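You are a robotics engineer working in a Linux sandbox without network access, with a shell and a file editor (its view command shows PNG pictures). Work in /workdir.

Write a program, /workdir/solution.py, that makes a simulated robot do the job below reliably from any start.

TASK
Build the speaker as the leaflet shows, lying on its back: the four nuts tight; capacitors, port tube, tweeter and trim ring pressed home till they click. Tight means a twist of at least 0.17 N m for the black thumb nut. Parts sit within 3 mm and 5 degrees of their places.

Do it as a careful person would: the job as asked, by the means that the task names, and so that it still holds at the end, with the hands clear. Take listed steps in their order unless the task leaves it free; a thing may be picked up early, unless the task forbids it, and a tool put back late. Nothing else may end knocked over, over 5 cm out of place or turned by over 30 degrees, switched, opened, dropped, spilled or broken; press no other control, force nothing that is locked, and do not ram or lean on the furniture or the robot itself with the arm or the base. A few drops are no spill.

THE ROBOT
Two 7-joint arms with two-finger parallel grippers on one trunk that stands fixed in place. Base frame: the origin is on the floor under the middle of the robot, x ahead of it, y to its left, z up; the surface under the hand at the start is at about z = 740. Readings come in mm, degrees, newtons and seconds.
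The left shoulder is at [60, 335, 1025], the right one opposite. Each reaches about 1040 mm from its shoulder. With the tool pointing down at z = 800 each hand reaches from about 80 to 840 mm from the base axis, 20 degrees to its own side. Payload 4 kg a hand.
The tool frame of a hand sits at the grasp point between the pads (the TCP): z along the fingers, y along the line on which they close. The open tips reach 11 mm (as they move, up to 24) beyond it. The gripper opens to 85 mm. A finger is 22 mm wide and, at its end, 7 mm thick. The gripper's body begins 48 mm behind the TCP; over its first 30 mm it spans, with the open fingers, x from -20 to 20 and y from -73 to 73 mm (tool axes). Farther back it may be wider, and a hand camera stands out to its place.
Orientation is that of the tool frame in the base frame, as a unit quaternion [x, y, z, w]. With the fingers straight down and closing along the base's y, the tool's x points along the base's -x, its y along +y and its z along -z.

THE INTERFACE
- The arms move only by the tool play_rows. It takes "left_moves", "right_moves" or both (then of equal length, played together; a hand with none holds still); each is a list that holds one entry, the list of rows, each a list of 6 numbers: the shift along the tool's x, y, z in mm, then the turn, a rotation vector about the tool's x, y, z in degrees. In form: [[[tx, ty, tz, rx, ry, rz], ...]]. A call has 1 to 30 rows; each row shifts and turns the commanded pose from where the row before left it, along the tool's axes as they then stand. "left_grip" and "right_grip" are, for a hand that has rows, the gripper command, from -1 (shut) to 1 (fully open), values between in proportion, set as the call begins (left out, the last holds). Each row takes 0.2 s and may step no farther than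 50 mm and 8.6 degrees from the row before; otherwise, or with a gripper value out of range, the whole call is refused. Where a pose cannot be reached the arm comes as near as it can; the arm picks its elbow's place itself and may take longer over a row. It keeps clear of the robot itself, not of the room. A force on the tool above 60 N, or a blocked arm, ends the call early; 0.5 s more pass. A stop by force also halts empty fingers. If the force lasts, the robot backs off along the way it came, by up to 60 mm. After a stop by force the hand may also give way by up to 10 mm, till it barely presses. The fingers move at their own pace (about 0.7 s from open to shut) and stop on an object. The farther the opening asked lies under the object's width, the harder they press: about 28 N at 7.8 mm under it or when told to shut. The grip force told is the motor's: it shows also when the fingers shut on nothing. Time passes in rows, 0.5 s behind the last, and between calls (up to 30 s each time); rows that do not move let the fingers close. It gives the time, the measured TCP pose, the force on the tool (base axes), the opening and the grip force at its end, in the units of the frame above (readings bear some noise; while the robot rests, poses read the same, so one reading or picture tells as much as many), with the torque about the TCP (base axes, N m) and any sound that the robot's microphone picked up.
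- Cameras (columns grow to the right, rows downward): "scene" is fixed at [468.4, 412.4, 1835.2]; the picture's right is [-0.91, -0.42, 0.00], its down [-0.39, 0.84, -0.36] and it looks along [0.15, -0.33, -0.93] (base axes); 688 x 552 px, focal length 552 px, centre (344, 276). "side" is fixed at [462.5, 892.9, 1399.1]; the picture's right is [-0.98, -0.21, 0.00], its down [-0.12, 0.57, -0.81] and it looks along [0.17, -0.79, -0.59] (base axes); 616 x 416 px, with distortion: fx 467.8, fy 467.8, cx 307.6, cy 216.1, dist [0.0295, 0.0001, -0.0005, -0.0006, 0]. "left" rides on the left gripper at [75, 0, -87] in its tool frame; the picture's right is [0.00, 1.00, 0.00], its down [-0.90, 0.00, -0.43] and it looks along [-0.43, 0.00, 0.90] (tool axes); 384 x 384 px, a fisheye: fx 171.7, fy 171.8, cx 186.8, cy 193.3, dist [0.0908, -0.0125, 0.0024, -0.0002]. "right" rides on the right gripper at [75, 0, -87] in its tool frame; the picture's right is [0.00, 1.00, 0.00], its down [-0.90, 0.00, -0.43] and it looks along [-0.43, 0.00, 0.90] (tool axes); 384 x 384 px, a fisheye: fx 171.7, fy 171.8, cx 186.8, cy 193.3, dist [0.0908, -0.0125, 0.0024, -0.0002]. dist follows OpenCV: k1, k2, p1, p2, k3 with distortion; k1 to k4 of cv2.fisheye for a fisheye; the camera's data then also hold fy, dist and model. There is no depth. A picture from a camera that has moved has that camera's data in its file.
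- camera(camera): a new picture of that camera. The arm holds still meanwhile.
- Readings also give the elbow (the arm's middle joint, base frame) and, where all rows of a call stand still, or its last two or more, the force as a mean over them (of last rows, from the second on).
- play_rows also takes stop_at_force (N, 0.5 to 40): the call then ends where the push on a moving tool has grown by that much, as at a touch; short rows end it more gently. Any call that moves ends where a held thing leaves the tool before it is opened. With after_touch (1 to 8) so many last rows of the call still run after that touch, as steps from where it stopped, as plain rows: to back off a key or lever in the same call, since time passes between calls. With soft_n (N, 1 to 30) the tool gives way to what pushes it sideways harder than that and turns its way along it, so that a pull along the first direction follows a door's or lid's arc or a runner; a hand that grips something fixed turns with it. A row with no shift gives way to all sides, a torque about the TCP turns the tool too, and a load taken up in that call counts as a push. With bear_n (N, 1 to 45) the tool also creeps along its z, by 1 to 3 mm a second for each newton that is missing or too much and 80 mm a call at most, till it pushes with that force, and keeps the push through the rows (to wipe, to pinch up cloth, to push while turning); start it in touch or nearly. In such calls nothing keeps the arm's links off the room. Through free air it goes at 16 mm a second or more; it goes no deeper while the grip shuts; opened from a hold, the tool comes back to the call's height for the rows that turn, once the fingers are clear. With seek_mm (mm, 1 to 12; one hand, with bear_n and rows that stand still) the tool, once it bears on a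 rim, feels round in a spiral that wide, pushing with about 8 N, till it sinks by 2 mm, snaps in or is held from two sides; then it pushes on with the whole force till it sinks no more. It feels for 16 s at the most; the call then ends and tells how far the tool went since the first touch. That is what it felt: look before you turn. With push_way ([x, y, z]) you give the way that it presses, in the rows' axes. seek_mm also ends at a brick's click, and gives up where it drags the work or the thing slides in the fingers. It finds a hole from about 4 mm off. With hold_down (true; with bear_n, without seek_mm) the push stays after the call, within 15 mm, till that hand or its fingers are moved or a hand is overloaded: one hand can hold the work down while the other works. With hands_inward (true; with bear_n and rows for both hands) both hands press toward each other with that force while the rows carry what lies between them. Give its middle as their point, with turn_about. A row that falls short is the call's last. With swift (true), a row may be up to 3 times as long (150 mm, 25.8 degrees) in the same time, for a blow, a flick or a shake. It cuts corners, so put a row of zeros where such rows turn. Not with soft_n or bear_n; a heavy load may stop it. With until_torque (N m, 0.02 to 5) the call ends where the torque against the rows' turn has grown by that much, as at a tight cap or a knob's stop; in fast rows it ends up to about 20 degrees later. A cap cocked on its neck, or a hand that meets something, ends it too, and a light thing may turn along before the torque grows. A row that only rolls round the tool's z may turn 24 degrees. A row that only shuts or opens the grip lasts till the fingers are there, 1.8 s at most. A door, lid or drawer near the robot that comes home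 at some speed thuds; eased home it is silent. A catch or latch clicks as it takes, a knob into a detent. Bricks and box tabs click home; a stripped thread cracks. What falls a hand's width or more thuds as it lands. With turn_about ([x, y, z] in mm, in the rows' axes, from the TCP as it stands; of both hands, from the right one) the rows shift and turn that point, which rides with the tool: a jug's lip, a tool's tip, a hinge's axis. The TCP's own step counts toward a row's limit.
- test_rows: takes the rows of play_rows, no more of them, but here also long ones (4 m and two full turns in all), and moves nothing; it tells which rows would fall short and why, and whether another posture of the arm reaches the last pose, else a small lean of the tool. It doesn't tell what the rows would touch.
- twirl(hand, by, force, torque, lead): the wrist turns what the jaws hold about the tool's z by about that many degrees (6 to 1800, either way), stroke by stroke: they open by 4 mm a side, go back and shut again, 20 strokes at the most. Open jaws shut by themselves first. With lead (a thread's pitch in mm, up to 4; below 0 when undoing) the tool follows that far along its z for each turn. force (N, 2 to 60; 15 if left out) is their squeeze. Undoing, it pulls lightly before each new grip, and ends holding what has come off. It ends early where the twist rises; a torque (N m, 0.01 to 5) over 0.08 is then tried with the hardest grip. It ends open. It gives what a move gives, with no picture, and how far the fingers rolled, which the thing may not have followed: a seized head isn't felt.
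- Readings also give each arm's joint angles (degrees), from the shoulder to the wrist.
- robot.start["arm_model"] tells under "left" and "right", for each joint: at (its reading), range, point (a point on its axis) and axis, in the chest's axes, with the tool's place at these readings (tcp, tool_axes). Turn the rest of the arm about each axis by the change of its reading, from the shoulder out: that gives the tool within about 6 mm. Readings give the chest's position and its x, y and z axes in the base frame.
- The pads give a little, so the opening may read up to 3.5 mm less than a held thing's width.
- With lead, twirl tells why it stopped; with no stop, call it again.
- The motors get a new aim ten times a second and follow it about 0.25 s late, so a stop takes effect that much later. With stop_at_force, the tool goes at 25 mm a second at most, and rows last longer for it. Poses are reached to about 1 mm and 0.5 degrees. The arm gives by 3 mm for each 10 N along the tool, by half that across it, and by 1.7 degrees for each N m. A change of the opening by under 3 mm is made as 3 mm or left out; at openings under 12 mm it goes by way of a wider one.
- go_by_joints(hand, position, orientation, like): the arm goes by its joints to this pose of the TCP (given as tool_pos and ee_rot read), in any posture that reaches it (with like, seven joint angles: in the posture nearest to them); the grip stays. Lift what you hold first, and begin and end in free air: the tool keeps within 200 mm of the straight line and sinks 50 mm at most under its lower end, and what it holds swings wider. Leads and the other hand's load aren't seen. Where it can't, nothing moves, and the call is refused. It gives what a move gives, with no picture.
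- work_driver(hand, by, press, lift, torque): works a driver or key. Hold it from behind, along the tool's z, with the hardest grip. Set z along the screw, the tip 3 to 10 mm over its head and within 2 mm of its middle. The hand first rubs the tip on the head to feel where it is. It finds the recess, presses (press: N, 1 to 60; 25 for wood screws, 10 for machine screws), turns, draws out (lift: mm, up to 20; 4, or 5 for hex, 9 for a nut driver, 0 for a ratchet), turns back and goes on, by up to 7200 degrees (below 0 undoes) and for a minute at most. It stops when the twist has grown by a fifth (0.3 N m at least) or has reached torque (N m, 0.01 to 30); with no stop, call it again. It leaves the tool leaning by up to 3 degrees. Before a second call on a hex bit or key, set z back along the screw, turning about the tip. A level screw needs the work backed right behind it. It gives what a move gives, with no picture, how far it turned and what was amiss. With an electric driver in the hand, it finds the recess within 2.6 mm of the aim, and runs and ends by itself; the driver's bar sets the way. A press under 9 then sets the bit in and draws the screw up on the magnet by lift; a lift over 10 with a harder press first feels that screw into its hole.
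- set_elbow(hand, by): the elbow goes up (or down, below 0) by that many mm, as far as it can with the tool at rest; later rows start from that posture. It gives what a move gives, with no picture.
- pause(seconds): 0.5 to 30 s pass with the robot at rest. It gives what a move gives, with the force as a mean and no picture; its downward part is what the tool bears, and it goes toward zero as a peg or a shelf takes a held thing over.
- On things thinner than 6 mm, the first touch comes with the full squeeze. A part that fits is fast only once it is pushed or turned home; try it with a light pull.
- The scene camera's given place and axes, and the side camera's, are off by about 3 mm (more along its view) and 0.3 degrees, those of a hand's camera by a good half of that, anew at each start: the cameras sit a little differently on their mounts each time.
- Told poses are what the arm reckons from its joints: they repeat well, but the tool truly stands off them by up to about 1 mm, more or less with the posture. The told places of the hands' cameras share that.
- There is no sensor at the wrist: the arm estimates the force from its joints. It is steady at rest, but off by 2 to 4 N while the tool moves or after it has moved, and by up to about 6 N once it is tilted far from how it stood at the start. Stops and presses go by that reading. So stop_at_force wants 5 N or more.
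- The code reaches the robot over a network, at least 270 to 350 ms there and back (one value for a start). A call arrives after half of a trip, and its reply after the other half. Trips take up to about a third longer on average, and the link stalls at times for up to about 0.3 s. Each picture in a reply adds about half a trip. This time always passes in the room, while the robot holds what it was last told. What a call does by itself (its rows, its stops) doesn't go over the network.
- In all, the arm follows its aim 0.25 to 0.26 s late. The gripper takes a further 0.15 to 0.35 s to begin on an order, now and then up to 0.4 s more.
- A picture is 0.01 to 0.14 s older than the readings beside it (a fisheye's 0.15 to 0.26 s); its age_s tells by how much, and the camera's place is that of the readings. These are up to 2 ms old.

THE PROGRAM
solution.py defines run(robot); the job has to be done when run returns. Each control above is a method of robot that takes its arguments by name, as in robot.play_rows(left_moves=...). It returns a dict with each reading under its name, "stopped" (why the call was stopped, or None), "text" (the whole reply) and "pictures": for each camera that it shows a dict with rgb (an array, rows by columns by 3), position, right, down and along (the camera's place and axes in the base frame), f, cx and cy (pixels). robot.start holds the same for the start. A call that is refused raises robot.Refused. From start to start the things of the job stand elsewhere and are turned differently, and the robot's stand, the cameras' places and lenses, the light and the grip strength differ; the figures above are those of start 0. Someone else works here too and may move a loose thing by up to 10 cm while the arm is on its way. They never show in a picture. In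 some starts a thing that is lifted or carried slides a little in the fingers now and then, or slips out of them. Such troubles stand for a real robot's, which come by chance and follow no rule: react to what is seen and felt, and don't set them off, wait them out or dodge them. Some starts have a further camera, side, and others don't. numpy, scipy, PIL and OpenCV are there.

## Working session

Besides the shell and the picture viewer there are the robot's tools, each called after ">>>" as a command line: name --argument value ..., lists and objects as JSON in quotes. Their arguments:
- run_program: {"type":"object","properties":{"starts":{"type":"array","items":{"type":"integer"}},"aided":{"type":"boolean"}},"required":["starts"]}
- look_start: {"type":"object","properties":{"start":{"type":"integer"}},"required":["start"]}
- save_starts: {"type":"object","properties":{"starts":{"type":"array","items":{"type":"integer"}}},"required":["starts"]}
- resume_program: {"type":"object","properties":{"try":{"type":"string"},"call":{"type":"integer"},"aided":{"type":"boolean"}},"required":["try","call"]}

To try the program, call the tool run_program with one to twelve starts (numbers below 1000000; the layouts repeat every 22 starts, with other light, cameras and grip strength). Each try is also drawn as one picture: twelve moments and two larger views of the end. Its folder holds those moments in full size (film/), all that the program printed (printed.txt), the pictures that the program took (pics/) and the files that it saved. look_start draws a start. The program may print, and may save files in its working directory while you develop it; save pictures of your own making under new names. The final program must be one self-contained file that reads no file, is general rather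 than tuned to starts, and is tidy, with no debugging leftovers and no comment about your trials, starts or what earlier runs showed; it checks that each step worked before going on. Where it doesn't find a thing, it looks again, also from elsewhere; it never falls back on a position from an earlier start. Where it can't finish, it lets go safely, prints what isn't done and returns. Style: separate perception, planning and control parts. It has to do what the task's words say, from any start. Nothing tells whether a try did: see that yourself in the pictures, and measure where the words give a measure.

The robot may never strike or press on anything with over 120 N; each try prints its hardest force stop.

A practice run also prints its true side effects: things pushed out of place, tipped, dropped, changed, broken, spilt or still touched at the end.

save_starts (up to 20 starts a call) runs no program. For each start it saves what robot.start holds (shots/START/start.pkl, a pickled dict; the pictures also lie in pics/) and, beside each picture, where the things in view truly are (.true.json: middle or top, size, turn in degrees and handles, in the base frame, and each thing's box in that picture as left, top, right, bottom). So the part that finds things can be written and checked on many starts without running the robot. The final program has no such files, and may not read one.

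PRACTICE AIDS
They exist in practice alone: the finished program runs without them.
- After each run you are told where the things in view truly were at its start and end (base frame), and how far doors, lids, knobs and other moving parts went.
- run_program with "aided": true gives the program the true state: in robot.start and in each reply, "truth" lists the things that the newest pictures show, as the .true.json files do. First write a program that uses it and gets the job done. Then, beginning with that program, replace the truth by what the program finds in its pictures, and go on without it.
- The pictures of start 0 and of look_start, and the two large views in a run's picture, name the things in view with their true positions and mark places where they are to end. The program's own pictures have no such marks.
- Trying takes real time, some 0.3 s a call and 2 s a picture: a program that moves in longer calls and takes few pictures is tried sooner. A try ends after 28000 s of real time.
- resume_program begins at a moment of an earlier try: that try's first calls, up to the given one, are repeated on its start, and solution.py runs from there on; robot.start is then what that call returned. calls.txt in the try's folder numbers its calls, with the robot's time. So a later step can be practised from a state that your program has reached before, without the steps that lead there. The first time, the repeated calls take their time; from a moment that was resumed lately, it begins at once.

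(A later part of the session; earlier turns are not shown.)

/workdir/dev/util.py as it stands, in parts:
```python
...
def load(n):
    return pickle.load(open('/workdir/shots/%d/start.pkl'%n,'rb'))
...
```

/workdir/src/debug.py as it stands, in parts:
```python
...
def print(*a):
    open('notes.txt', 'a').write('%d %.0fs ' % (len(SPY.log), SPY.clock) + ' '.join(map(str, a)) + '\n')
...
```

```bash
cd /workdir; cat src/5_job.py
```

```text
# ======================================================================================
# The job
# ======================================================================================

STEPS = (
    ('board', 'cabinet', (60, 0, 13)),
    *(('capacitor', 'board', (*at, 2)) for at in SOCKETS),
    ('coil', 'board', (*POST, 2)),
    *(('pad', 'cabinet', (-55, 27 * s, 9)) for s in SIGNS),
    ('brace', 'cabinet', (BRACE_SLOT, 0, 40)),
    *(('dowel', 'cabinet', (*at, 55)) for at in DOWEL_HOLES),
    ('baffle', 'cabinet', (0, 0, 75)),
    *(('nut', 'baffle', (*at, 12)) for at in STUDS),
    ('tweeter', 'baffle', (*TWEETER_HOLE, -11)),
    ('port', 'baffle', (*PORT_HOLE, -33)),
    ('woofer', 'baffle', (*WOOFER_HOLE, -32.5)),
    ('ring', 'baffle', (*WOOFER_HOLE, 12)),
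)
CLICKING = ('capacitor', 'tweeter', 'port', 'ring')
PRESS_FORCES = (28, 34, 40, 45)
NUT_PITCH, NUT_TORQUE = 1.0, 0.28
SLIDE = 7  # a part may have slid nearly this far down the fingers unseen
TOLERANCE = 2.5
LIKELY, CERTAIN = 0.45, 0.8
WHIMS = (0, 0, 60, -60, 30, 110, -110, -30, 0, 60)  # one for each attempt at a step


class Job:
    """Takes the leaflet's steps in turn and checks each one."""

    def __init__(self, robot):
        self.arms = [Arm(robot, 'left'), Arm(robot, 'right')]
        self.bench = Bench()
        self.planner = Planner(self.arms, self.bench)
        self.lost = []

    @property
    def clicked(self):
        return any(arm.clicked for arm in self.arms)

    # ---- moving about

    def cross(self, arm, goal, opening=None):
        """Goes to a pose over everything in between. A hand that leans far is set upright while it turns."""
        width, ends = round(arm.opening if opening is None else opening), (arm.aim, goal)
        if arm.tangled or (any(map(leans_far, ends)) and length(turn_of(inv(goal) @ arm.aim)) > 15):
            here, there = (self.planner.aloft(arm, pose) for pose in ends)
            arm.follow(self.planner.path(arm, here, width), settle=2, opening=opening)
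            if arm.tangled:
                arm.swing_to(there)
            else:
                arm.go(there)
        arm.go_along(self.planner.path(arm, goal, width), opening)

    def park(self, arm):
        if not arm.parked:
            self.cross(arm, shift(470, 440 * arm.reach.outward, 960) @ pointing(0))
            arm.parked = True

    def travel(self, arm, goal, opening=None):
        """Goes to a pose with the other arm out of the way."""
        self.park(next(other for other in self.arms if other is not arm))
        arm.parked = False
        self.cross(arm, goal, opening)

    def look_from(self, eye):
        arm, tool = self.planner.viewpoint(eye, [arm for arm in self.arms if not arm.load])
        self.travel(arm, tool, 85)
        return arm.look()

    # ---- finding things

    def overview(self, arm):
        """Pictures of the arm's own half of the table."""
        views, side = [], arm.reach.outward
        for x, y, z, heading, lean in ((690, 470, 980, -90, 0), (760, 300, 960, 0, 20), (600, 330, 980, 0, 0)):
            self.travel(arm, shift(x, y * side, z) @ pointing(heading * side, lean), 85)
            views.append(arm.look())
        return views

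    def look_over_table(self):
        return [self.look_from(eye) for eye in table_grid(((600, 900), (-420, 500)), 220, TABLE + 260).reshape(-1, 3)]

    def look_round(self, spot):
        return [self.look_from([*apply(turn(z=angle), [70, 0, 0])[:2] + spot[:2], TABLE + 260]) for angle in (180, 60, -60)]

    def look_closely(self, arm, spot, height):
        views = []
        for tool in self.planner.circle(arm, spot, height):
            self.travel(arm, tool, 85)
            views.append(arm.look())
        return views

    def calibrate(self, arm):
        cabinet = self.bench.first('cabinet')
        views = self.look_closely(arm, cabinet.middle, TABLE + 145)
        calibrate_mount(cabinet, views, [])
        settle_way_round(cabinet, views, [])
        mount = calibrate_mount(cabinet, views, [])
        print('  calibrated', round(match(cabinet, views, []), 2))  # DEV
        if match(cabinet, views, []) < PLAIN:
            raise Setback('the cabinet is not found')
        arm.mount = mount

    def survey(self):
        """Finds the cabinet and all the parts."""
        seen = [self.overview(arm) for arm in self.arms]
        views = seen[0] + seen[1]
        self.bench.things = [cabinet for _, cabinet in detect('cabinet', views, [], 1, lambda _: TABLE)]
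        for arm, own in zip(self.arms, seen):
            self.calibrate(arm)
            for view in own:
                view.set_mount(arm.mount)
        missing = self.bench.take_stock(views) and self.bench.take_stock(self.look_over_table())
        if missing:
            raise Setback('not found: ' + ', '.join(missing))
        self.planner.mark_table()

    def hunt(self, thing, views, scene):
        """Looks closely at the places where the views suggest the thing; gives the best find, or None.

        A place counts for less each time that the thing was found there in vain."""
        finds = []
        for guess in guesses(thing, views, scene):
            arm = min((arm for arm in self.arms if not arm.load), key=lambda arm: length(guess.middle - arm.reach.shoulder))
            close = self.look_closely(arm, guess.middle, guess.points[:, 2].max() + 25 + guess.shape.size / 2)
            merit, found = examine(guess, thing.haunts, close, scene)
            if merit > LIKELY:
                finds.append((merit - 0.1 * sum(length(found.middle - spot) < 4 for spot in thing.finds), found))
            if finds and finds[-1][0] > CERTAIN:
                break
        return max(finds, key=lambda find: find[0])[1] if finds else None

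    def locate(self, thing):
        """Finds a thing again that has been moved or has fallen."""
        bench = self.bench
        whole = thing is bench.work
        riders = [bench.first('cabinet'), *bench.fitted] if whole else [t for t in bench.things if t.host is thing]
        scene, views = bench.without(thing, *riders), self.look_round(thing.middle)
        found = self.hunt(thing, views, scene) or self.hunt(thing, views + self.look_over_table(), scene)
        if not found:
            raise Setback(f'the {thing.kind} cannot be found')
        print('  found', thing.kind, found.middle.round(), round(found.tilt), 'was', thing.middle.round())  # DEV
        thing.finds.append(found.middle)
        if whole:
            bench.move_work(found.pose)
        else:
            thing.put_at(found.pose)

    def sight_part(self, arm, part):
        """Updates the pose of a loose part from close by. A dowel hardly shows, so its holder is looked at."""
        target = part.host if part.host is self.bench.first('holder') else part
        before = target.pose
        for aside in (0, 45):
            if aside:
                self.travel(arm, arm.reach.drawn_in(shift(z=40) @ arm.aim @ shift(-aside), 10))
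            quality = track(target, [arm.look()], self.bench.things, 2 if target.kind == 'dowel' else 6)
            print('  sight', target.kind, round(quality, 2), (target.pose - before)[:2, 3].round(1))  # DEV
            if quality > SEEN:
                return
            target.pose = before
            if target.kind == 'dowel':
                return
        raise Lost(target)

    def sight_work(self, arm, host):
        """Updates the poses of the speaker, of the part of it that is worked on, and of what the arm holds."""
        view = arm.look()
        if arm.load:
            track_load(arm.load, view, self.bench.things, arm.pose, arm.opening)
        if not self.bench.track_work(view):
            raise Lost(self.bench.work)
        if host.kind == 'board':
            before = host.local
            if refine(host, [view], self.bench.things, leeway(0.5, 0.3, 0, 0.5)) < SEEN:
                host.local = before
        return view

    # ---- handling parts

    def pick(self, part, move):
        arm, hold = move.arm, move.hold
        tool = part.pose @ move.grasp
        up = unit(UP - tool[2, 1] * tool[:3, 1])
        above = (part.points[:, 2].max() - apply(tool, hand_points(hold.width))[:, 2].min() + 6) * up / up[2]
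        back = turn(z=heading_of(tool))[:2, 0] * -max(20, 55 * tool[2, 0])
        self.travel(arm, self.planner.raised(shift(*back, 28) @ shift(*above) @ tool, hold.gape), hold.gape)
        self.sight_part(arm, part)
        tool = part.pose @ move.grasp
        arm.go_along(self.planner.approach(arm, shift(*above) @ tool))
        if arm.feel_down(tool, 5, 7, up) and arm.miss(tool) > 3:
            raise Setback(f'the fingers met something over the {part.kind}')
        arm.grip(0)
        if abs(arm.opening - hold.width) > 3.5:
            print('  missed', arm.opening)  # DEV
            arm.grip(hold.gape)
            raise Lost(part)
        arm.load, arm.move, arm.taken_from = part, move, part.pose
        part.haunts.append(part.pose)
        part.ride_on(arm)
        part.local = shift(y=-apply(part.local @ move.grasp, [0, 0, fingertip(hold.width)])[1]) @ part.local

    def let_go(self, arm, host):
        part = arm.unload(host)
        arm.grip(arm.move.hold.release)
        arm.rise(max(45, part.points[:, 2].max() + 35 - arm.pose[2, 3]))

    def set_down(self, arm, goal):
        """Puts the held part down. If it has swung further than the hand can make up for, it is left to settle."""
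        part, tool = arm.load, goal @ arm.move.grasp
        self.travel(arm, shift(z=40) @ tool)
        track_load(part, arm.look(), self.bench.things, arm.pose, arm.opening)
        if self.planner.can_place(arm, goal, 90):
            tool = goal @ inv(part.local)
        arm.feel_down(shift(z=-1.5) @ tool, 4)
        self.let_go(arm, None)
        part.put_at(goal)

    def make_ready(self, part, seat):
        """Rights a part and brings it within reach as need be; gives the move to its seat."""
        for _ in range(8):
            toppled = bool(part.rest)
            move = not toppled and self.planner.seating(part, seat)
            if move:
                return move
            move = (not toppled and self.planner.relay(part, seat)) or (part.shape.falls and self.planner.righting(part))
            if not move:
                break
            print('  relay', part.rest, move.arm.side, move.goal[:3, 3].round(), [round(np.degrees(np.arcsin((p @ move.grasp)[2, 0]))) for p in (part.pose, move.goal)])  # DEV
            self.pick(part, move)
            self.set_down(move.arm, move.goal)
            if toppled and not part.rest and part.kind == 'capacitor':  # Lying down, its ends look much alike.
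                self.locate(part)
        raise Lost(part, 'lies where no hand can take it')

    def insert(self, arm, host, goal):
        """Lowers the held part to its goal, a pose in the host's frame; True if it went as deep as expected."""
        part, hold = arm.load, HOLDS[arm.load.kind]

        def tool(height):
            return shift(z=height) @ host.pose @ goal @ inv(part.local)

        def gap():
            return part.pose[2, 3] - (host.pose @ goal)[2, 3]

        def home():
            print('  gap', round(gap(), 1), (part.pose - host.pose @ goal)[:2, 3].round(1))  # DEV
            return self.clicked or gap() < (hold.entry - 0.8 if part.kind == 'nut' else hold.drop + 2.2)

        def sight():
            self.sight_work(arm, host)
            off_axis = part.kind == 'nut' and (length(part.local[:2, 3]) > 1.8 or part.local[2, 2] > -0.998)
            if off_axis or not self.planner.can_place(arm, host.pose @ goal, 12, hold.drop):
                raise Setback(f'the {part.kind} has shifted in the fingers')

        near = hold.entry + 13
        hover = max(near, TABLE + 90 - (host.pose @ goal)[2, 3])
        self.travel(arm, tool(hover))
        if hover > near + 20:
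            sight()
            arm.go(tool(near), 20)
        for attempt in range(3):
            sight()
            arm.feel_down(tool(hold.drop or -2))
            if not (part.shape.repeats or part.kind == 'nut' or home()):
                arm.seek(26 if part.kind == 'capacitor' else 10, 3 + attempt)
            for radius in (1.2, 1.9, 2.6):
                if home():
                    return True
                before = gap()
                arm.jiggle(radius if gap() > SLIDE else 0.6)
                if hold.entry > 2 * SLIDE - 1 and before - 1 < gap() < SLIDE:
                    return home()
            if home():
                return True
            arm.rise(near - gap())
        raise Setback(f'the {part.kind} would not go in')

    def tighten(self, arm, host):
        """Runs the held nut down its stud until the twist holds twice over."""
        arm.roll(120, NUT_PITCH)
        nut = arm.unload(host)
        if FAST: return arm.grip(32), arm.rise(45)  # DEV
        for _ in range(10):
            rolled = arm.twirl(by=1080, torque=NUT_TORQUE, lead=NUT_PITCH)
            print('  twirl', rolled, arm.stopped[:30], arm.pose[:3, 3].round(1))  # DEV
            if 'torque' in arm.stopped and rolled < 45:
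                arm.rise(45)
                return
        raise Lost(nut)

    def press(self, part, force, attempt=0):
        """Presses a part down if need be; tells how high it stands over where it should."""
        hold, plan = HOLDS[part.kind], self.planner.press(part, attempt)
        if not plan:
            raise Setback(f'no hand can press on the {part.kind}')
        arm, stance = plan[0], inv(part.pose) @ plan[1]
        self.travel(arm, shift(z=max(hold.entry, 15) + 10) @ part.pose @ stance, hold.stance)
        self.sight_work(arm, part.host)
        tool = part.pose @ stance
        arm.feel_down(shift(z=-5) @ tool)
        proud = arm.pose[2, 3] - tool[2, 3]
        print('  touch', part.kind, round(proud, 1))  # DEV
        if (-TOLERANCE if part.kind in CLICKING else TOLERANCE) < proud < hold.drop + SLIDE and part.kind != 'pad':
            arm.bear(force)
            proud = max(arm.pose[2, 3] - tool[2, 3], 0)
            print('  pressed', (arm.pose - tool)[:3, 3].round(1), arm.clicked)  # DEV
        arm.rise(20)
        return proud

    def looks_seated(self, arm, part):
        view, seat = self.sight_work(arm, part.host), part.local
        quality = track(part, [view], self.bench.things, 3)
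        print('  seated', part.kind, round(quality, 2), (part.local - seat)[:2, 3].round(1))  # DEV
        plain = quality > PLAIN and length((part.local - seat)[:3, 3]) < 2
        if not (plain and part.kind == 'board'):
            part.local = seat
        return plain

    def click_home(self, part):
        for attempt, force in enumerate(PRESS_FORCES):
            if not (self.clicked or -TOLERANCE < self.press(part, force, attempt) < SLIDE or self.clicked):
                raise Lost(part)
        if not self.clicked:
            raise Setback(f'the {part.kind} does not click')

    def draw_near(self):
        """Slides the speaker by its baffle to where the hands can turn every nut."""
        pull, baffle = self.planner.pull(), self.bench.work
        move = pull is not None and self.planner.move(baffle, [pull @ baffle.pose])
        if move:
            print('  pull', pull[:2, 3])  # DEV
            arm, hold = move.arm, HOLDS['baffle']
            self.travel(arm, shift(z=40) @ baffle.pose @ move.grasp, hold.gape)
            self.sight_work(arm, baffle)
            if not arm.feel_down(baffle.pose @ move.grasp, 5, 7):
                arm.grip(0)
                arm.go(pull @ arm.aim, 4)
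                self.bench.move_work(pull @ baffle.pose)
                arm.grip(hold.release)
            arm.rise(60)
            self.sight_work(arm, baffle)

    def fit(self, part, host, seat, afresh):
        """Gets a part to its seat, a pose in the host's frame, fastens it there and checks it by sight or touch.

        A part that seems to lie there already is only checked, unless it is to be put in afresh."""
        nut, sure = part.kind == 'nut', False
        if nut:
            self.draw_near()
        there = part.lies_at(host.pose @ seat, HOLDS['nut'].entry if nut else 3.5)
        if nut or afresh or not there:
            move = self.make_ready(part, host.pose @ seat)
            arm, goal = move.arm, inv(host.pose) @ move.goal
            self.pick(part, move)
            sure = (nut and there) or self.insert(arm, host, goal)
            (self.tighten if nut else self.let_go)(arm, host)
        part.host, part.local = host, seat
        if FAST and nut: return  # DEV
        if part.kind in CLICKING:
            self.click_home(part)
        elif not (sure and part.kind != 'pad' and self.looks_seated(arm, part)) and abs(self.press(part, 8)) > TOLERANCE:
            raise Lost(part)

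    # ---- keeping at it

    def recover(self):
        """Gets the hands clear and empty, and finds what was lost."""
        for arm in self.arms:
            if not arm.parked and arm.pose[2, 3] < ALOFT - 45:
                arm.rise(45)
        while self.lost:
            self.locate(self.lost[0])
            del self.lost[0]
        for arm in self.arms:
            if arm.load:
                self.set_down(arm, arm.taken_from)

    def persist(self, task):
        """Tries a task, which is told the number of the attempt, until it succeeds."""
        for attempt, whim in enumerate(WHIMS):
            self.planner.whim = whim
            try:
                if attempt:
                    self.recover()
                return task(attempt)
            except Setback as setback:
                print('SETBACK', setback)  # DEV
                if attempt == len(WHIMS) - 1:
                    raise
                if isinstance(setback, Lost) and setback.thing not in self.lost:
                    self.lost.append(setback.thing)

    def step(self, kind, host, place):
        host, seat = self.bench.first(host), shift(*place)
        loose = [t for t in self.bench.things if t.kind == kind and t not in self.bench.fitted]
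        part = (max if kind == 'nut' else min)(loose, key=lambda t: length(t.middle - host.middle))
        part.haunts += [part.pose, host.pose @ seat]
        for arm in self.arms:
            arm.clicked = False
        self.persist(lambda attempt: self.fit(part, host, seat, afresh=attempt % 2 == 0 and not self.clicked))
        self.bench.fitted.append(part)

    def withdraw(self):
        """Puts down what is still held and takes both hands away from the table."""
        self.lost = []
        for arm in sorted(self.arms, key=lambda arm: not arm.load):
            if arm.load:
                self.set_down(arm, arm.taken_from)
            self.park(arm)


def run(robot):
    job, done = Job(robot), 0
    try:
        job.persist(lambda _: job.survey())
        for step in STEPS:
            job.step(*step)
            done += 1
        print('The speaker is built.')
    except Setback as setback:
        print(f'Stopped: {setback}. Not fitted:', ', '.join(kind for kind, _, _ in STEPS[done:]))
    try:
        job.persist(lambda _: job.withdraw())
    except Setback as setback:
        print(f'The hands are not clear: {setback}.')
```

```bash
cd /workdir; ls dev runs; cat dev/ed.py dev/build.sh dev/x_drop.py dev/t12.py src/debug.py; cat dev/notes.sh
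```

```text
dev:
P.pkl
a.py
ba.py
base.py
build.sh
e1.py
ed.py
lib.py
m1.py
m2.py
m3.py
mounts.pkl
notes.sh
replay.py
sheet.py
t1.py
t10.py
t11.py
t12.py
t13.py
t14.py
t15.py
t16.py
t17.py
t18.py
t19.py
t2.py
t20.py
t21.py
t22.py
t23.py
t24.py
t25.py
t3.py
t4.py
t5.py
t6.py
t7.py
t8.py
t9.py
util.py
v1.py
worlds.pkl
x_drop.py
x_lean.py

runs:
002_start1
004_start0
005_start0
006_start0
007_start0
008_start0
009_start0
010_start0
011_start1
011_start14
011_start2
011_start3
011_start4
011_start5
011_start6
011_start9
012_start0
012_start1
012_start14
012_start2
012_start4
012_start9
013_start10
013_start16
013_start18
013_start3
013_start7
013_start8
014_start11
014_start12
014_start13
014_start15
014_start31
014_start36
014_start5
014_start6
015_start13
015_start17
015_start19
015_start20
015_start21
015_start36
016_start0
016_start1
016_start2
016_start3
017_start17
017_start20
017_start21
017_start23
017_start24
017_start25
017_start36
018_start0
018_start1

def edit(p,*pairs):
    p='/workdir/src/'+p; s=open(p).read()
    for a,b in pairs:
        if isinstance(a,tuple):
            i=s.index(a[0]); j=s.index(a[1],i) if a[1] else len(s); s=s[:i]+b+s[j:]; continue
        assert s.count(a)==1,(p,a,s.count(a))
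        s=s.replace(a,b)
    open(p,'w').write(s)
#!/bin/bash
# build.sh final | [FAST=1] build.sh "RESUME expr (try, call, [steps])" [extra file]
cd /workdir; cat src/[1-5]_*.py > solution.py
if [ "$1" != final ]; then cat src/debug.py >> solution.py; echo "RESUME = ${1:-None}; FAST = ${FAST:-0}" >> solution.py; [ -n "$2" ] && cat $2 >> solution.py; else sed -i '/# DEV$/d' solution.py; fi
python3 -c "import ast;ast.parse(open('solution.py').read())"
# forced slips: each part is let fall once, some way into its first carry to the seat
EXP_STARTS = ()
_insert, _dropped = Job.insert, []
_rng = np.random.default_rng(START)
def _dropping(job, arm, host, goal):
    part = arm.load
    if part not in _dropped and _rng.uniform() < DROP_P.get(part.kind, 0):
        arm.rise(_rng.uniform(30, 70))
        d = unit((job.bench.work.middle - part.middle)[:2]) * _rng.uniform(0, 25)
        arm.go(twisted(arm.aim, np.r_[d, 0, _rng.normal(0, 4, 2), 0], part.middle))
        _dropped.append(part); print('DROP', part.kind, part.middle.round())
        arm.unload(None); arm.grip(HOLDS[part.kind].gape)
        raise Lost(part)
    _dropped.append(part)
    return _insert(job, arm, host, goal)
Job.insert = _dropping
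_locate = Job.locate
def _told(job, thing):
    try: _locate(job, thing)
    finally:
        tr = [t for e in SPY.log[-8:] for t in e[2].get('truth') or [] if thing.kind in t['name']]
        print('  TRUE', [(t['centre'], t.get('tilt')) for t in sorted(tr, key=lambda t: length(t['centre'] - thing.middle))[:1]])
Job.locate = _told
DROP_P = {**dict.fromkeys(HOLDS, 0.15), "capacitor": .7, "brace": .8, "dowel": .4, "nut": .6, "port": .8, "tweeter": .5}
from lib import *
class R: pass
def mkjob(r,n):
    rb=R(); rb.start=r.start; job=Job(rb); st=r.snap(n)
    T=job.bench.things=[Thing(k,p) for k,p in st['scene']]
    for t,h in zip(T,st['hosts']):
        if h is not None: t.ride_on(T[h])
    job.bench.fitted=[T[i] for i in st['fitted']]; job.planner.table=st['table']; return job
def lean(tool): return round(np.degrees(np.arctan2(tool[2,0],-tool[2,2])))
if __name__=='__main__':
  rng=np.random.default_rng(int(sys.argv[2]))
  r=Run(sys.argv[1])
  for l in open('../runs/%s/notes.txt'%r.name):
    if 'STEP' not in l: continue
    n=int(l.split()[0]); kind=l.split()[4]
    if not SHAPES[kind].falls or (sys.argv[3:] and kind not in sys.argv[3:]): continue
    job=mkjob(r,n); host=job.bench.work
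    part=(max if kind=='nut' else min)([t for t in job.bench.things if t.kind==kind and t not in job.bench.fitted],key=lambda t:length(t.middle-host.middle))
    part.ride_on(None); at=part.middle; others=job.bench.without(part)
    for rest in part.shape.rests[1:]:
        while 1:
            part.pose=shift(*(at[:2]+rng.normal(0,30,2)),TABLE)@turn(z=rng.uniform(0,360))@part.shape.resting(rest)
            if all(part.overlap(o)<=0 for o in others) and part.middle[0]>505: break
        out='%s rest%d at %s:'%(kind,part.rest,part.middle.round()); 
        for k in range(5):
            if not part.rest: break
            t0=time.time(); m=job.planner.righting(part)
            if not m: out+=' NONE %.0fs (gap %.1f)'%(time.time()-t0,min(o.distance(part.points).min() for o in others)); break
            a,b=part.pose@m.grasp,m.goal@m.grasp; part.pose=m.goal
            out+=' [%s %d/%d→%d/%d rest%d %d,%d %.0fs]'%(m.arm.side[0],lean(a),m.arm.reach.roll(a),lean(b),m.arm.reach.roll(b),part.rest,*part.middle[:2],time.time()-t0)
        print(out,flush=True)


# ---- development logging (not part of the final program)
import pickle, time, traceback, builtins, sys
import os, re
START = int((re.findall(r'start(\d+)', os.getcwd()) or [-1])[-1])
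JOBS = []
_init = Job.__init__
def _init2(s, r): JOBS.append(s); _init(s, r)
Job.__init__ = _init2
def _state(job):
    T = job.bench.things
    ix = lambda h: T.index(h) if h in T else None
    return dict(scene=[(t.kind, t.pose) for t in T], hosts=[ix(t.host) for t in T], fitted=[ix(t) for t in job.bench.fitted],
                mounts=[a.mount for a in job.arms], loads=[ix(a.load) for a in job.arms], parked=[a.parked for a in job.arms], table=job.planner.table)
def _restore(job, st):
    T = job.bench.things = [Thing(k, p) for k, p in st['scene']]
    for t, h in zip(T, st['hosts']):
        if h is not None: t.ride_on(T[h])
    job.bench.fitted = [T[i] for i in st['fitted']]; job.planner.table = st['table']
    for a, m, l, p in zip(job.arms, st['mounts'], st['loads'], st['parked']):
        a.mount, a.parked = m, p
        if l is not None: a.load = T[l]; T[l].ride_on(a)
class Spy:
    def __init__(s, robot):
        s.r, s.start, s.Refused, s.log, s.snaps, s.clock = robot, robot.start, robot.Refused, [], [], robot.start.get('clock', 0)
    def __getattr__(s, name):
        def call(**kw):
            st = _state(JOBS[0])
            r = getattr(s.r, name)(**kw)
            s.clock = r.get('clock', s.clock)
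            s.log.append((name, kw, r)); s.snaps.append(st)
            if r.get('heard') and 'snap' not in str(r['heard']): print('  HEARD', r['heard'])
            if 'left the tool' in str(r.get('stopped')): print('  SLIPPED OUT')
            return r
        return call
_run, _step = run, Job.step
def print(*a):
    open('notes.txt', 'a').write('%d %.0fs ' % (len(SPY.log), SPY.clock) + ' '.join(map(str, a)) + '\n')
def _logged_step(job, *a):
    print('STEP', STEPS.index(a), a[0])
    return _step(job, *a)
Job.step = _logged_step
def run(robot):
    global SPY
    SPY = Spy(robot); t0 = time.time()
    try:
        if RESUME:
            old = pickle.load(open('/workdir/runs/%s/log.pkl' % RESUME[0], 'rb'))
            SPY.start = {**old['start'], **robot.pause(seconds=.5)}
            job = Job(SPY); _restore(job, old['snaps'][RESUME[1]]); del old
            if 'experiment' in globals(): experiment(job)
            for k in RESUME[2]: job.step(*STEPS[k])
        elif 'experiment' in globals() and START in EXP_STARTS: experiment(Job(SPY))
        else:
            _run(SPY)
    except Exception:
        print('CRASH', traceback.format_exc())
    print('END real %.0f cpu %.0f' % (time.time() - t0, time.process_time()))
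    pickle.dump(dict(start=SPY.start, log=SPY.log, snaps=SPY.snaps + [_state(JOBS[0])]), open('log.pkl', 'wb'))
#!/bin/bash
# notes.sh RUN [pattern to drop]
for d in /workdir/runs/$1*; do echo "== $(basename $d)"; grep -v -E "${2:- gap | sight | seated | twirl }" $d/notes.txt | grep -v -E "^ +(File|~|\^)|^$" | sed -E 's/ [0-9]+s +/ /; s/^[0-9]+ STEP ([0-9]+) .*/#\1/' | tr '\n' ';' | cut -c1-${3:-900}; echo; done
```

```bash
cd /workdir; cat dev/lib.py; cat dev/t8.py; ls -la /tmp/stuck.pkl
```

```text
import sys,glob,time
from util import save,grid,gam,pickle
for f in sorted(glob.glob('/workdir/src/[1-5]_*.py')): exec(compile(open(f).read(),f,'exec'))
np.set_printoptions(precision=2,suppress=True,linewidth=200)
NAMES={'speaker cabinet':'cabinet','crossover board':'board','copper coil':'coil','damping pad':'pad','cross brace':'brace','dowel':'dowel','speaker baffle':'baffle','woofer':'woofer','yellow capacitor':'capacitor','black thumb nut':'nut','trim ring':'ring','tweeter':'tweeter','port tube':'port'}
def mkview(l,mount=np.eye(4)):
    T=np.eye(4);T[:3,:3]=l[4];T[:3,3]=l[3]
    v=View(l[2],T,l[5],mount);v.side=l[0];v.name=l[1];return v
def truthings(T):
    return [Thing(NAMES[t['name']],shift(*t['centre'][:2],t['foot_top_z'][0])@turn(z=t['yaw'])) for t in T if t['name'] in NAMES]
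def zoom(view,things,scene,centre=None,half=None,size=400,g=.7,text='',dots=True):
    if centre is None: centre=things[0].middle
    c=view.project(np.asarray(centre,float))
    if half is None: half=1.35*np.hypot(things[0].shape.radius,things[0].shape.height/2)*172/length(centre-view.eye)+4
    s=size/2/half
    M=np.array([[s,0,size/2-s*c[0]],[0,s,size/2-s*c[1]]])
    im=gam(np.clip(cv2.warpAffine(view.rgb,M,(size,size),flags=cv2.INTER_CUBIC),0,255),g)
    fr=cv2.warpAffine(view.free,M,(size,size))>.5
    im[cv2.morphologyEx(fr.astype(np.uint8),cv2.MORPH_GRADIENT,np.ones((2,2)))>0]=(0,200,255)
    for t in [t for t in things if dots and t.kind!='stand']:
        o=Outline(t,view,scene)
        if not len(o): continue
        for u,q in zip(o.pixels@M[:,:2].T+M[:,2],o.support(o.pixels)):
            cv2.circle(im,(int(u[0]*16),int(u[1]*16)),18,(0,255,0) if q>.4 else (255,0,0),-1,cv2.LINE_AA,4)
    cv2.putText(im,text,(4,14),0,.45,(255,0,255),1,cv2.LINE_AA)
    return im
def desc(t): p=t.pose;return '%s %.1f %.1f %.1f yaw %.1f tilt %.1f'%(t.kind,*p[:3,3],azimuth(p[:,0]),angle_between(p[:3,2],UP))
class Run:
    def __init__(s,name):
        s.name=name;s.__dict__.update(pickle.load(open('/workdir/runs/%s/log.pkl'%name,'rb')))
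    def before(s,n):
        return next((e[2] for e in s.log[:n][::-1] if 'left_tool_pos' in e[2]),s.start)
    def tool(s,n,side):
        r=s.before(n);T=shift(*r[side+'_tool_pos']);T[:3,:3]=Rotation.from_quat(r[side+'_ee_rot']).as_matrix();return T
    def cams(s,a=0,b=9999): return [k+1 for k,e in enumerate(s.log) if e[0]=='camera' and a<=k+1<=b]
    def snap(s,n): return s.snaps[min(n,len(s.snaps)-1)]
    def view(s,n):
        n=s.cams(0,n)[-1];e=s.log[n-1];side=e[1]['camera']
        v=View(e[2]['pictures'][side],s.tool(n,side),s.before(n)[side+'_opening'],s.snap(max(n,32))['mounts'][side=='right']);v.side=side;v.n=n;return v
    def scene(s,n): return [Thing(k,p) for k,p in s.snap(n)['scene']]
    def truth(s,n): return next((e[2]['truth'] for e in s.log[:n][::-1] if e[2].get('truth')),[])
    def tr(s,n,kind): return ' | '.join('%s %s y%s t%s'%(kind,t['centre'],t['yaw'],t.get('tilt')) for t in s.truth(n) if NAMES.get(t['name'])==kind)
    def calls(s,a,b):
        for k in range(a,b+1):
            name,kw,r=s.log[k-1]
            if name=='camera': print(k,'camera');continue
            side=kw.get('hand') or ('left' if 'left_moves' in kw else 'right')
            o={q.replace(side+'_',''):(round(v,2) if np.isscalar(v) and not isinstance(v,str) else v) for q,v in kw.items() if 'moves' not in q and q not in('push_way','hand')}
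            print(k,side[0],name[:5],len(kw.get(side+'_moves',[[]])[0]),o,r[side+'_tool_pos'],'F',r[side+'_force'],'T',r[side+'_torque'],'w',r[side+'_opening'],'j7',r[side+'_joint angles'][6],(r.get('stopped') or '')[:60],r.get('heard') or '')
    def pic(s,n,kind=None,half=None,size=400,dots=True,g=.7):
        v=s.view(n);sc=s.scene(v.n);tip=apply(v.tool,[0,0,30])
        if kind is None: return zoom(v,sc,sc,v.eye+v.pose[:3,2]*100,half or 192,size,g,'%s %d'%(s.name,v.n),dots)
        t=min((t for t in sc if t.kind==kind),key=lambda t:length(t.middle-tip))
        return zoom(v,[t],sc,None,half,size,g,'%s %d m%.2f'%(s.name,v.n,match(t,[v],sc)),dots)
from lib import *
for name in sys.argv[1:]:
    r=Run(name);j=Job(r);V=[r.view(c) for c in r.cams()[:6]];b=j.bench;b.things=r.scene(30)[:1];print(b.take_stock(V),end=' ');P=j.planner;P.mark_table()
    out=[];t0=time.time()
    for kind,host,place in STEPS:
        host=b.first(host);part=(max if kind=='nut' else min)([t for t in b.things if t.kind==kind and t not in b.fitted],key=lambda t:length(t.middle-host.middle))
        if kind=='nut':
            pull=P.pull()
            if pull is not None: out.append('pull %s %s'%(pull[:2,3],bool(P.move(b.work,[pull@b.work.pose]))));b.move_work(pull@b.work.pose)
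        seat=host.pose@shift(*place);m=P.seating(part,seat)
        if not m:
            q=P.relay(part,seat)
            if q: out.append('relay %s %s'%(q.arm.side[0],q.goal[:2,3]));part.pose=q.goal;m=P.seating(part,seat)
        if m:
            a,g,goal=m.arm,m.grasp,m.goal;h=HOLDS[kind]
            for x in j.arms: x.parked=x is not a
            out.append('%s %s%.0f c%.0f>%.1f'%(kind[:3],a.side[0],angle_between(g[:3,2],-UP),clearance(apply(part.pose@g,hand_points(h.gape)),b.without(part)),clearance(apply(shift(z=h.drop)@goal@g,hand_points(h.release)),b.without(part))))
        else: out.append(kind+' NONE')
        part.ride_on(host);part.pose=seat;b.fitted.append(part)
        if not P.press(part,0): out.append('NOPRESS')
    print(name,'%.0fs'%(time.time()-t0),'|'.join(out if name[-1] in '9' else [o for o in out if o[:3] in('rel','pul','NOP') or 'NONE' in o]))
-rw-r--r-- 1 agent agent 63029 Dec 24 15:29 /tmp/stuck.pkl
```

```bash
cd /workdir; python3 - <<'E'
import json,glob,collections
import numpy as np
D=collections.defaultdict(list)
for s in range(22):
    seen=set()
    for f in glob.glob(f'shots/{s}/**/*.true.json',recursive=True):
        t=json.load(open(f))
        t=t if isinstance(t,list) else t.get('things',t)
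        for o in t:
            k=(o['name'],tuple(o.get('centre',())))
            if k in seen: continue
            seen.add(k); D[o['name']].append(o)
for n,L in D.items():
    c=np.array([o['centre'] for o in L if 'centre' in o])
    print(n,len(L),c.min(0),c.max(0),L[0].get('size'))
E
```

```text
speaker cabinet 22 [596.  26. 787.] [659.  74. 787.] [260.0, 160.0, 95.0]
crossover board 22 [ 667. -192.  750.] [ 729. -144.  750.] [90.0, 70.0, 21.0]
copper coil 22 [ 647. -315.  748.] [ 695. -250.  748.] [30.0, 30.0, 16.0]
damping pad 44 [ 576. -308.  752.] [ 628. -127.  752.] [75.0, 34.0, 25.0]
cross brace 22 [ 570. -414.  755.] [ 695. -356.  755.] [12.0, 128.0, 30.0]
dowel 79 [ 522. -321.  759.] [ 545. -124.  759.] [8.0, 8.0, 30.0]
speaker baffle 22 [639. 336. 760.] [660. 401. 760.] [260.0, 160.0, 12.0]
woofer 22 [778. 141. 773.] [868. 286. 773.] [104.0, 104.0, 67.0]
yellow capacitor 44 [ 594. -411.  752.] [ 810. -225.  752.] [16.0, 16.0, 24.0]
black thumb nut 51 [518. 221. 747.] [542. 493. 747.] [23.0, 23.0, 14.0]
trim ring 1 [ 856. -198.  746.] [ 856. -198.  746.] [118.0, 118.0, 12.0]
tweeter 1 [788. 473. 759.] [788. 473. 759.] [52.0, 52.0, 39.0]
```

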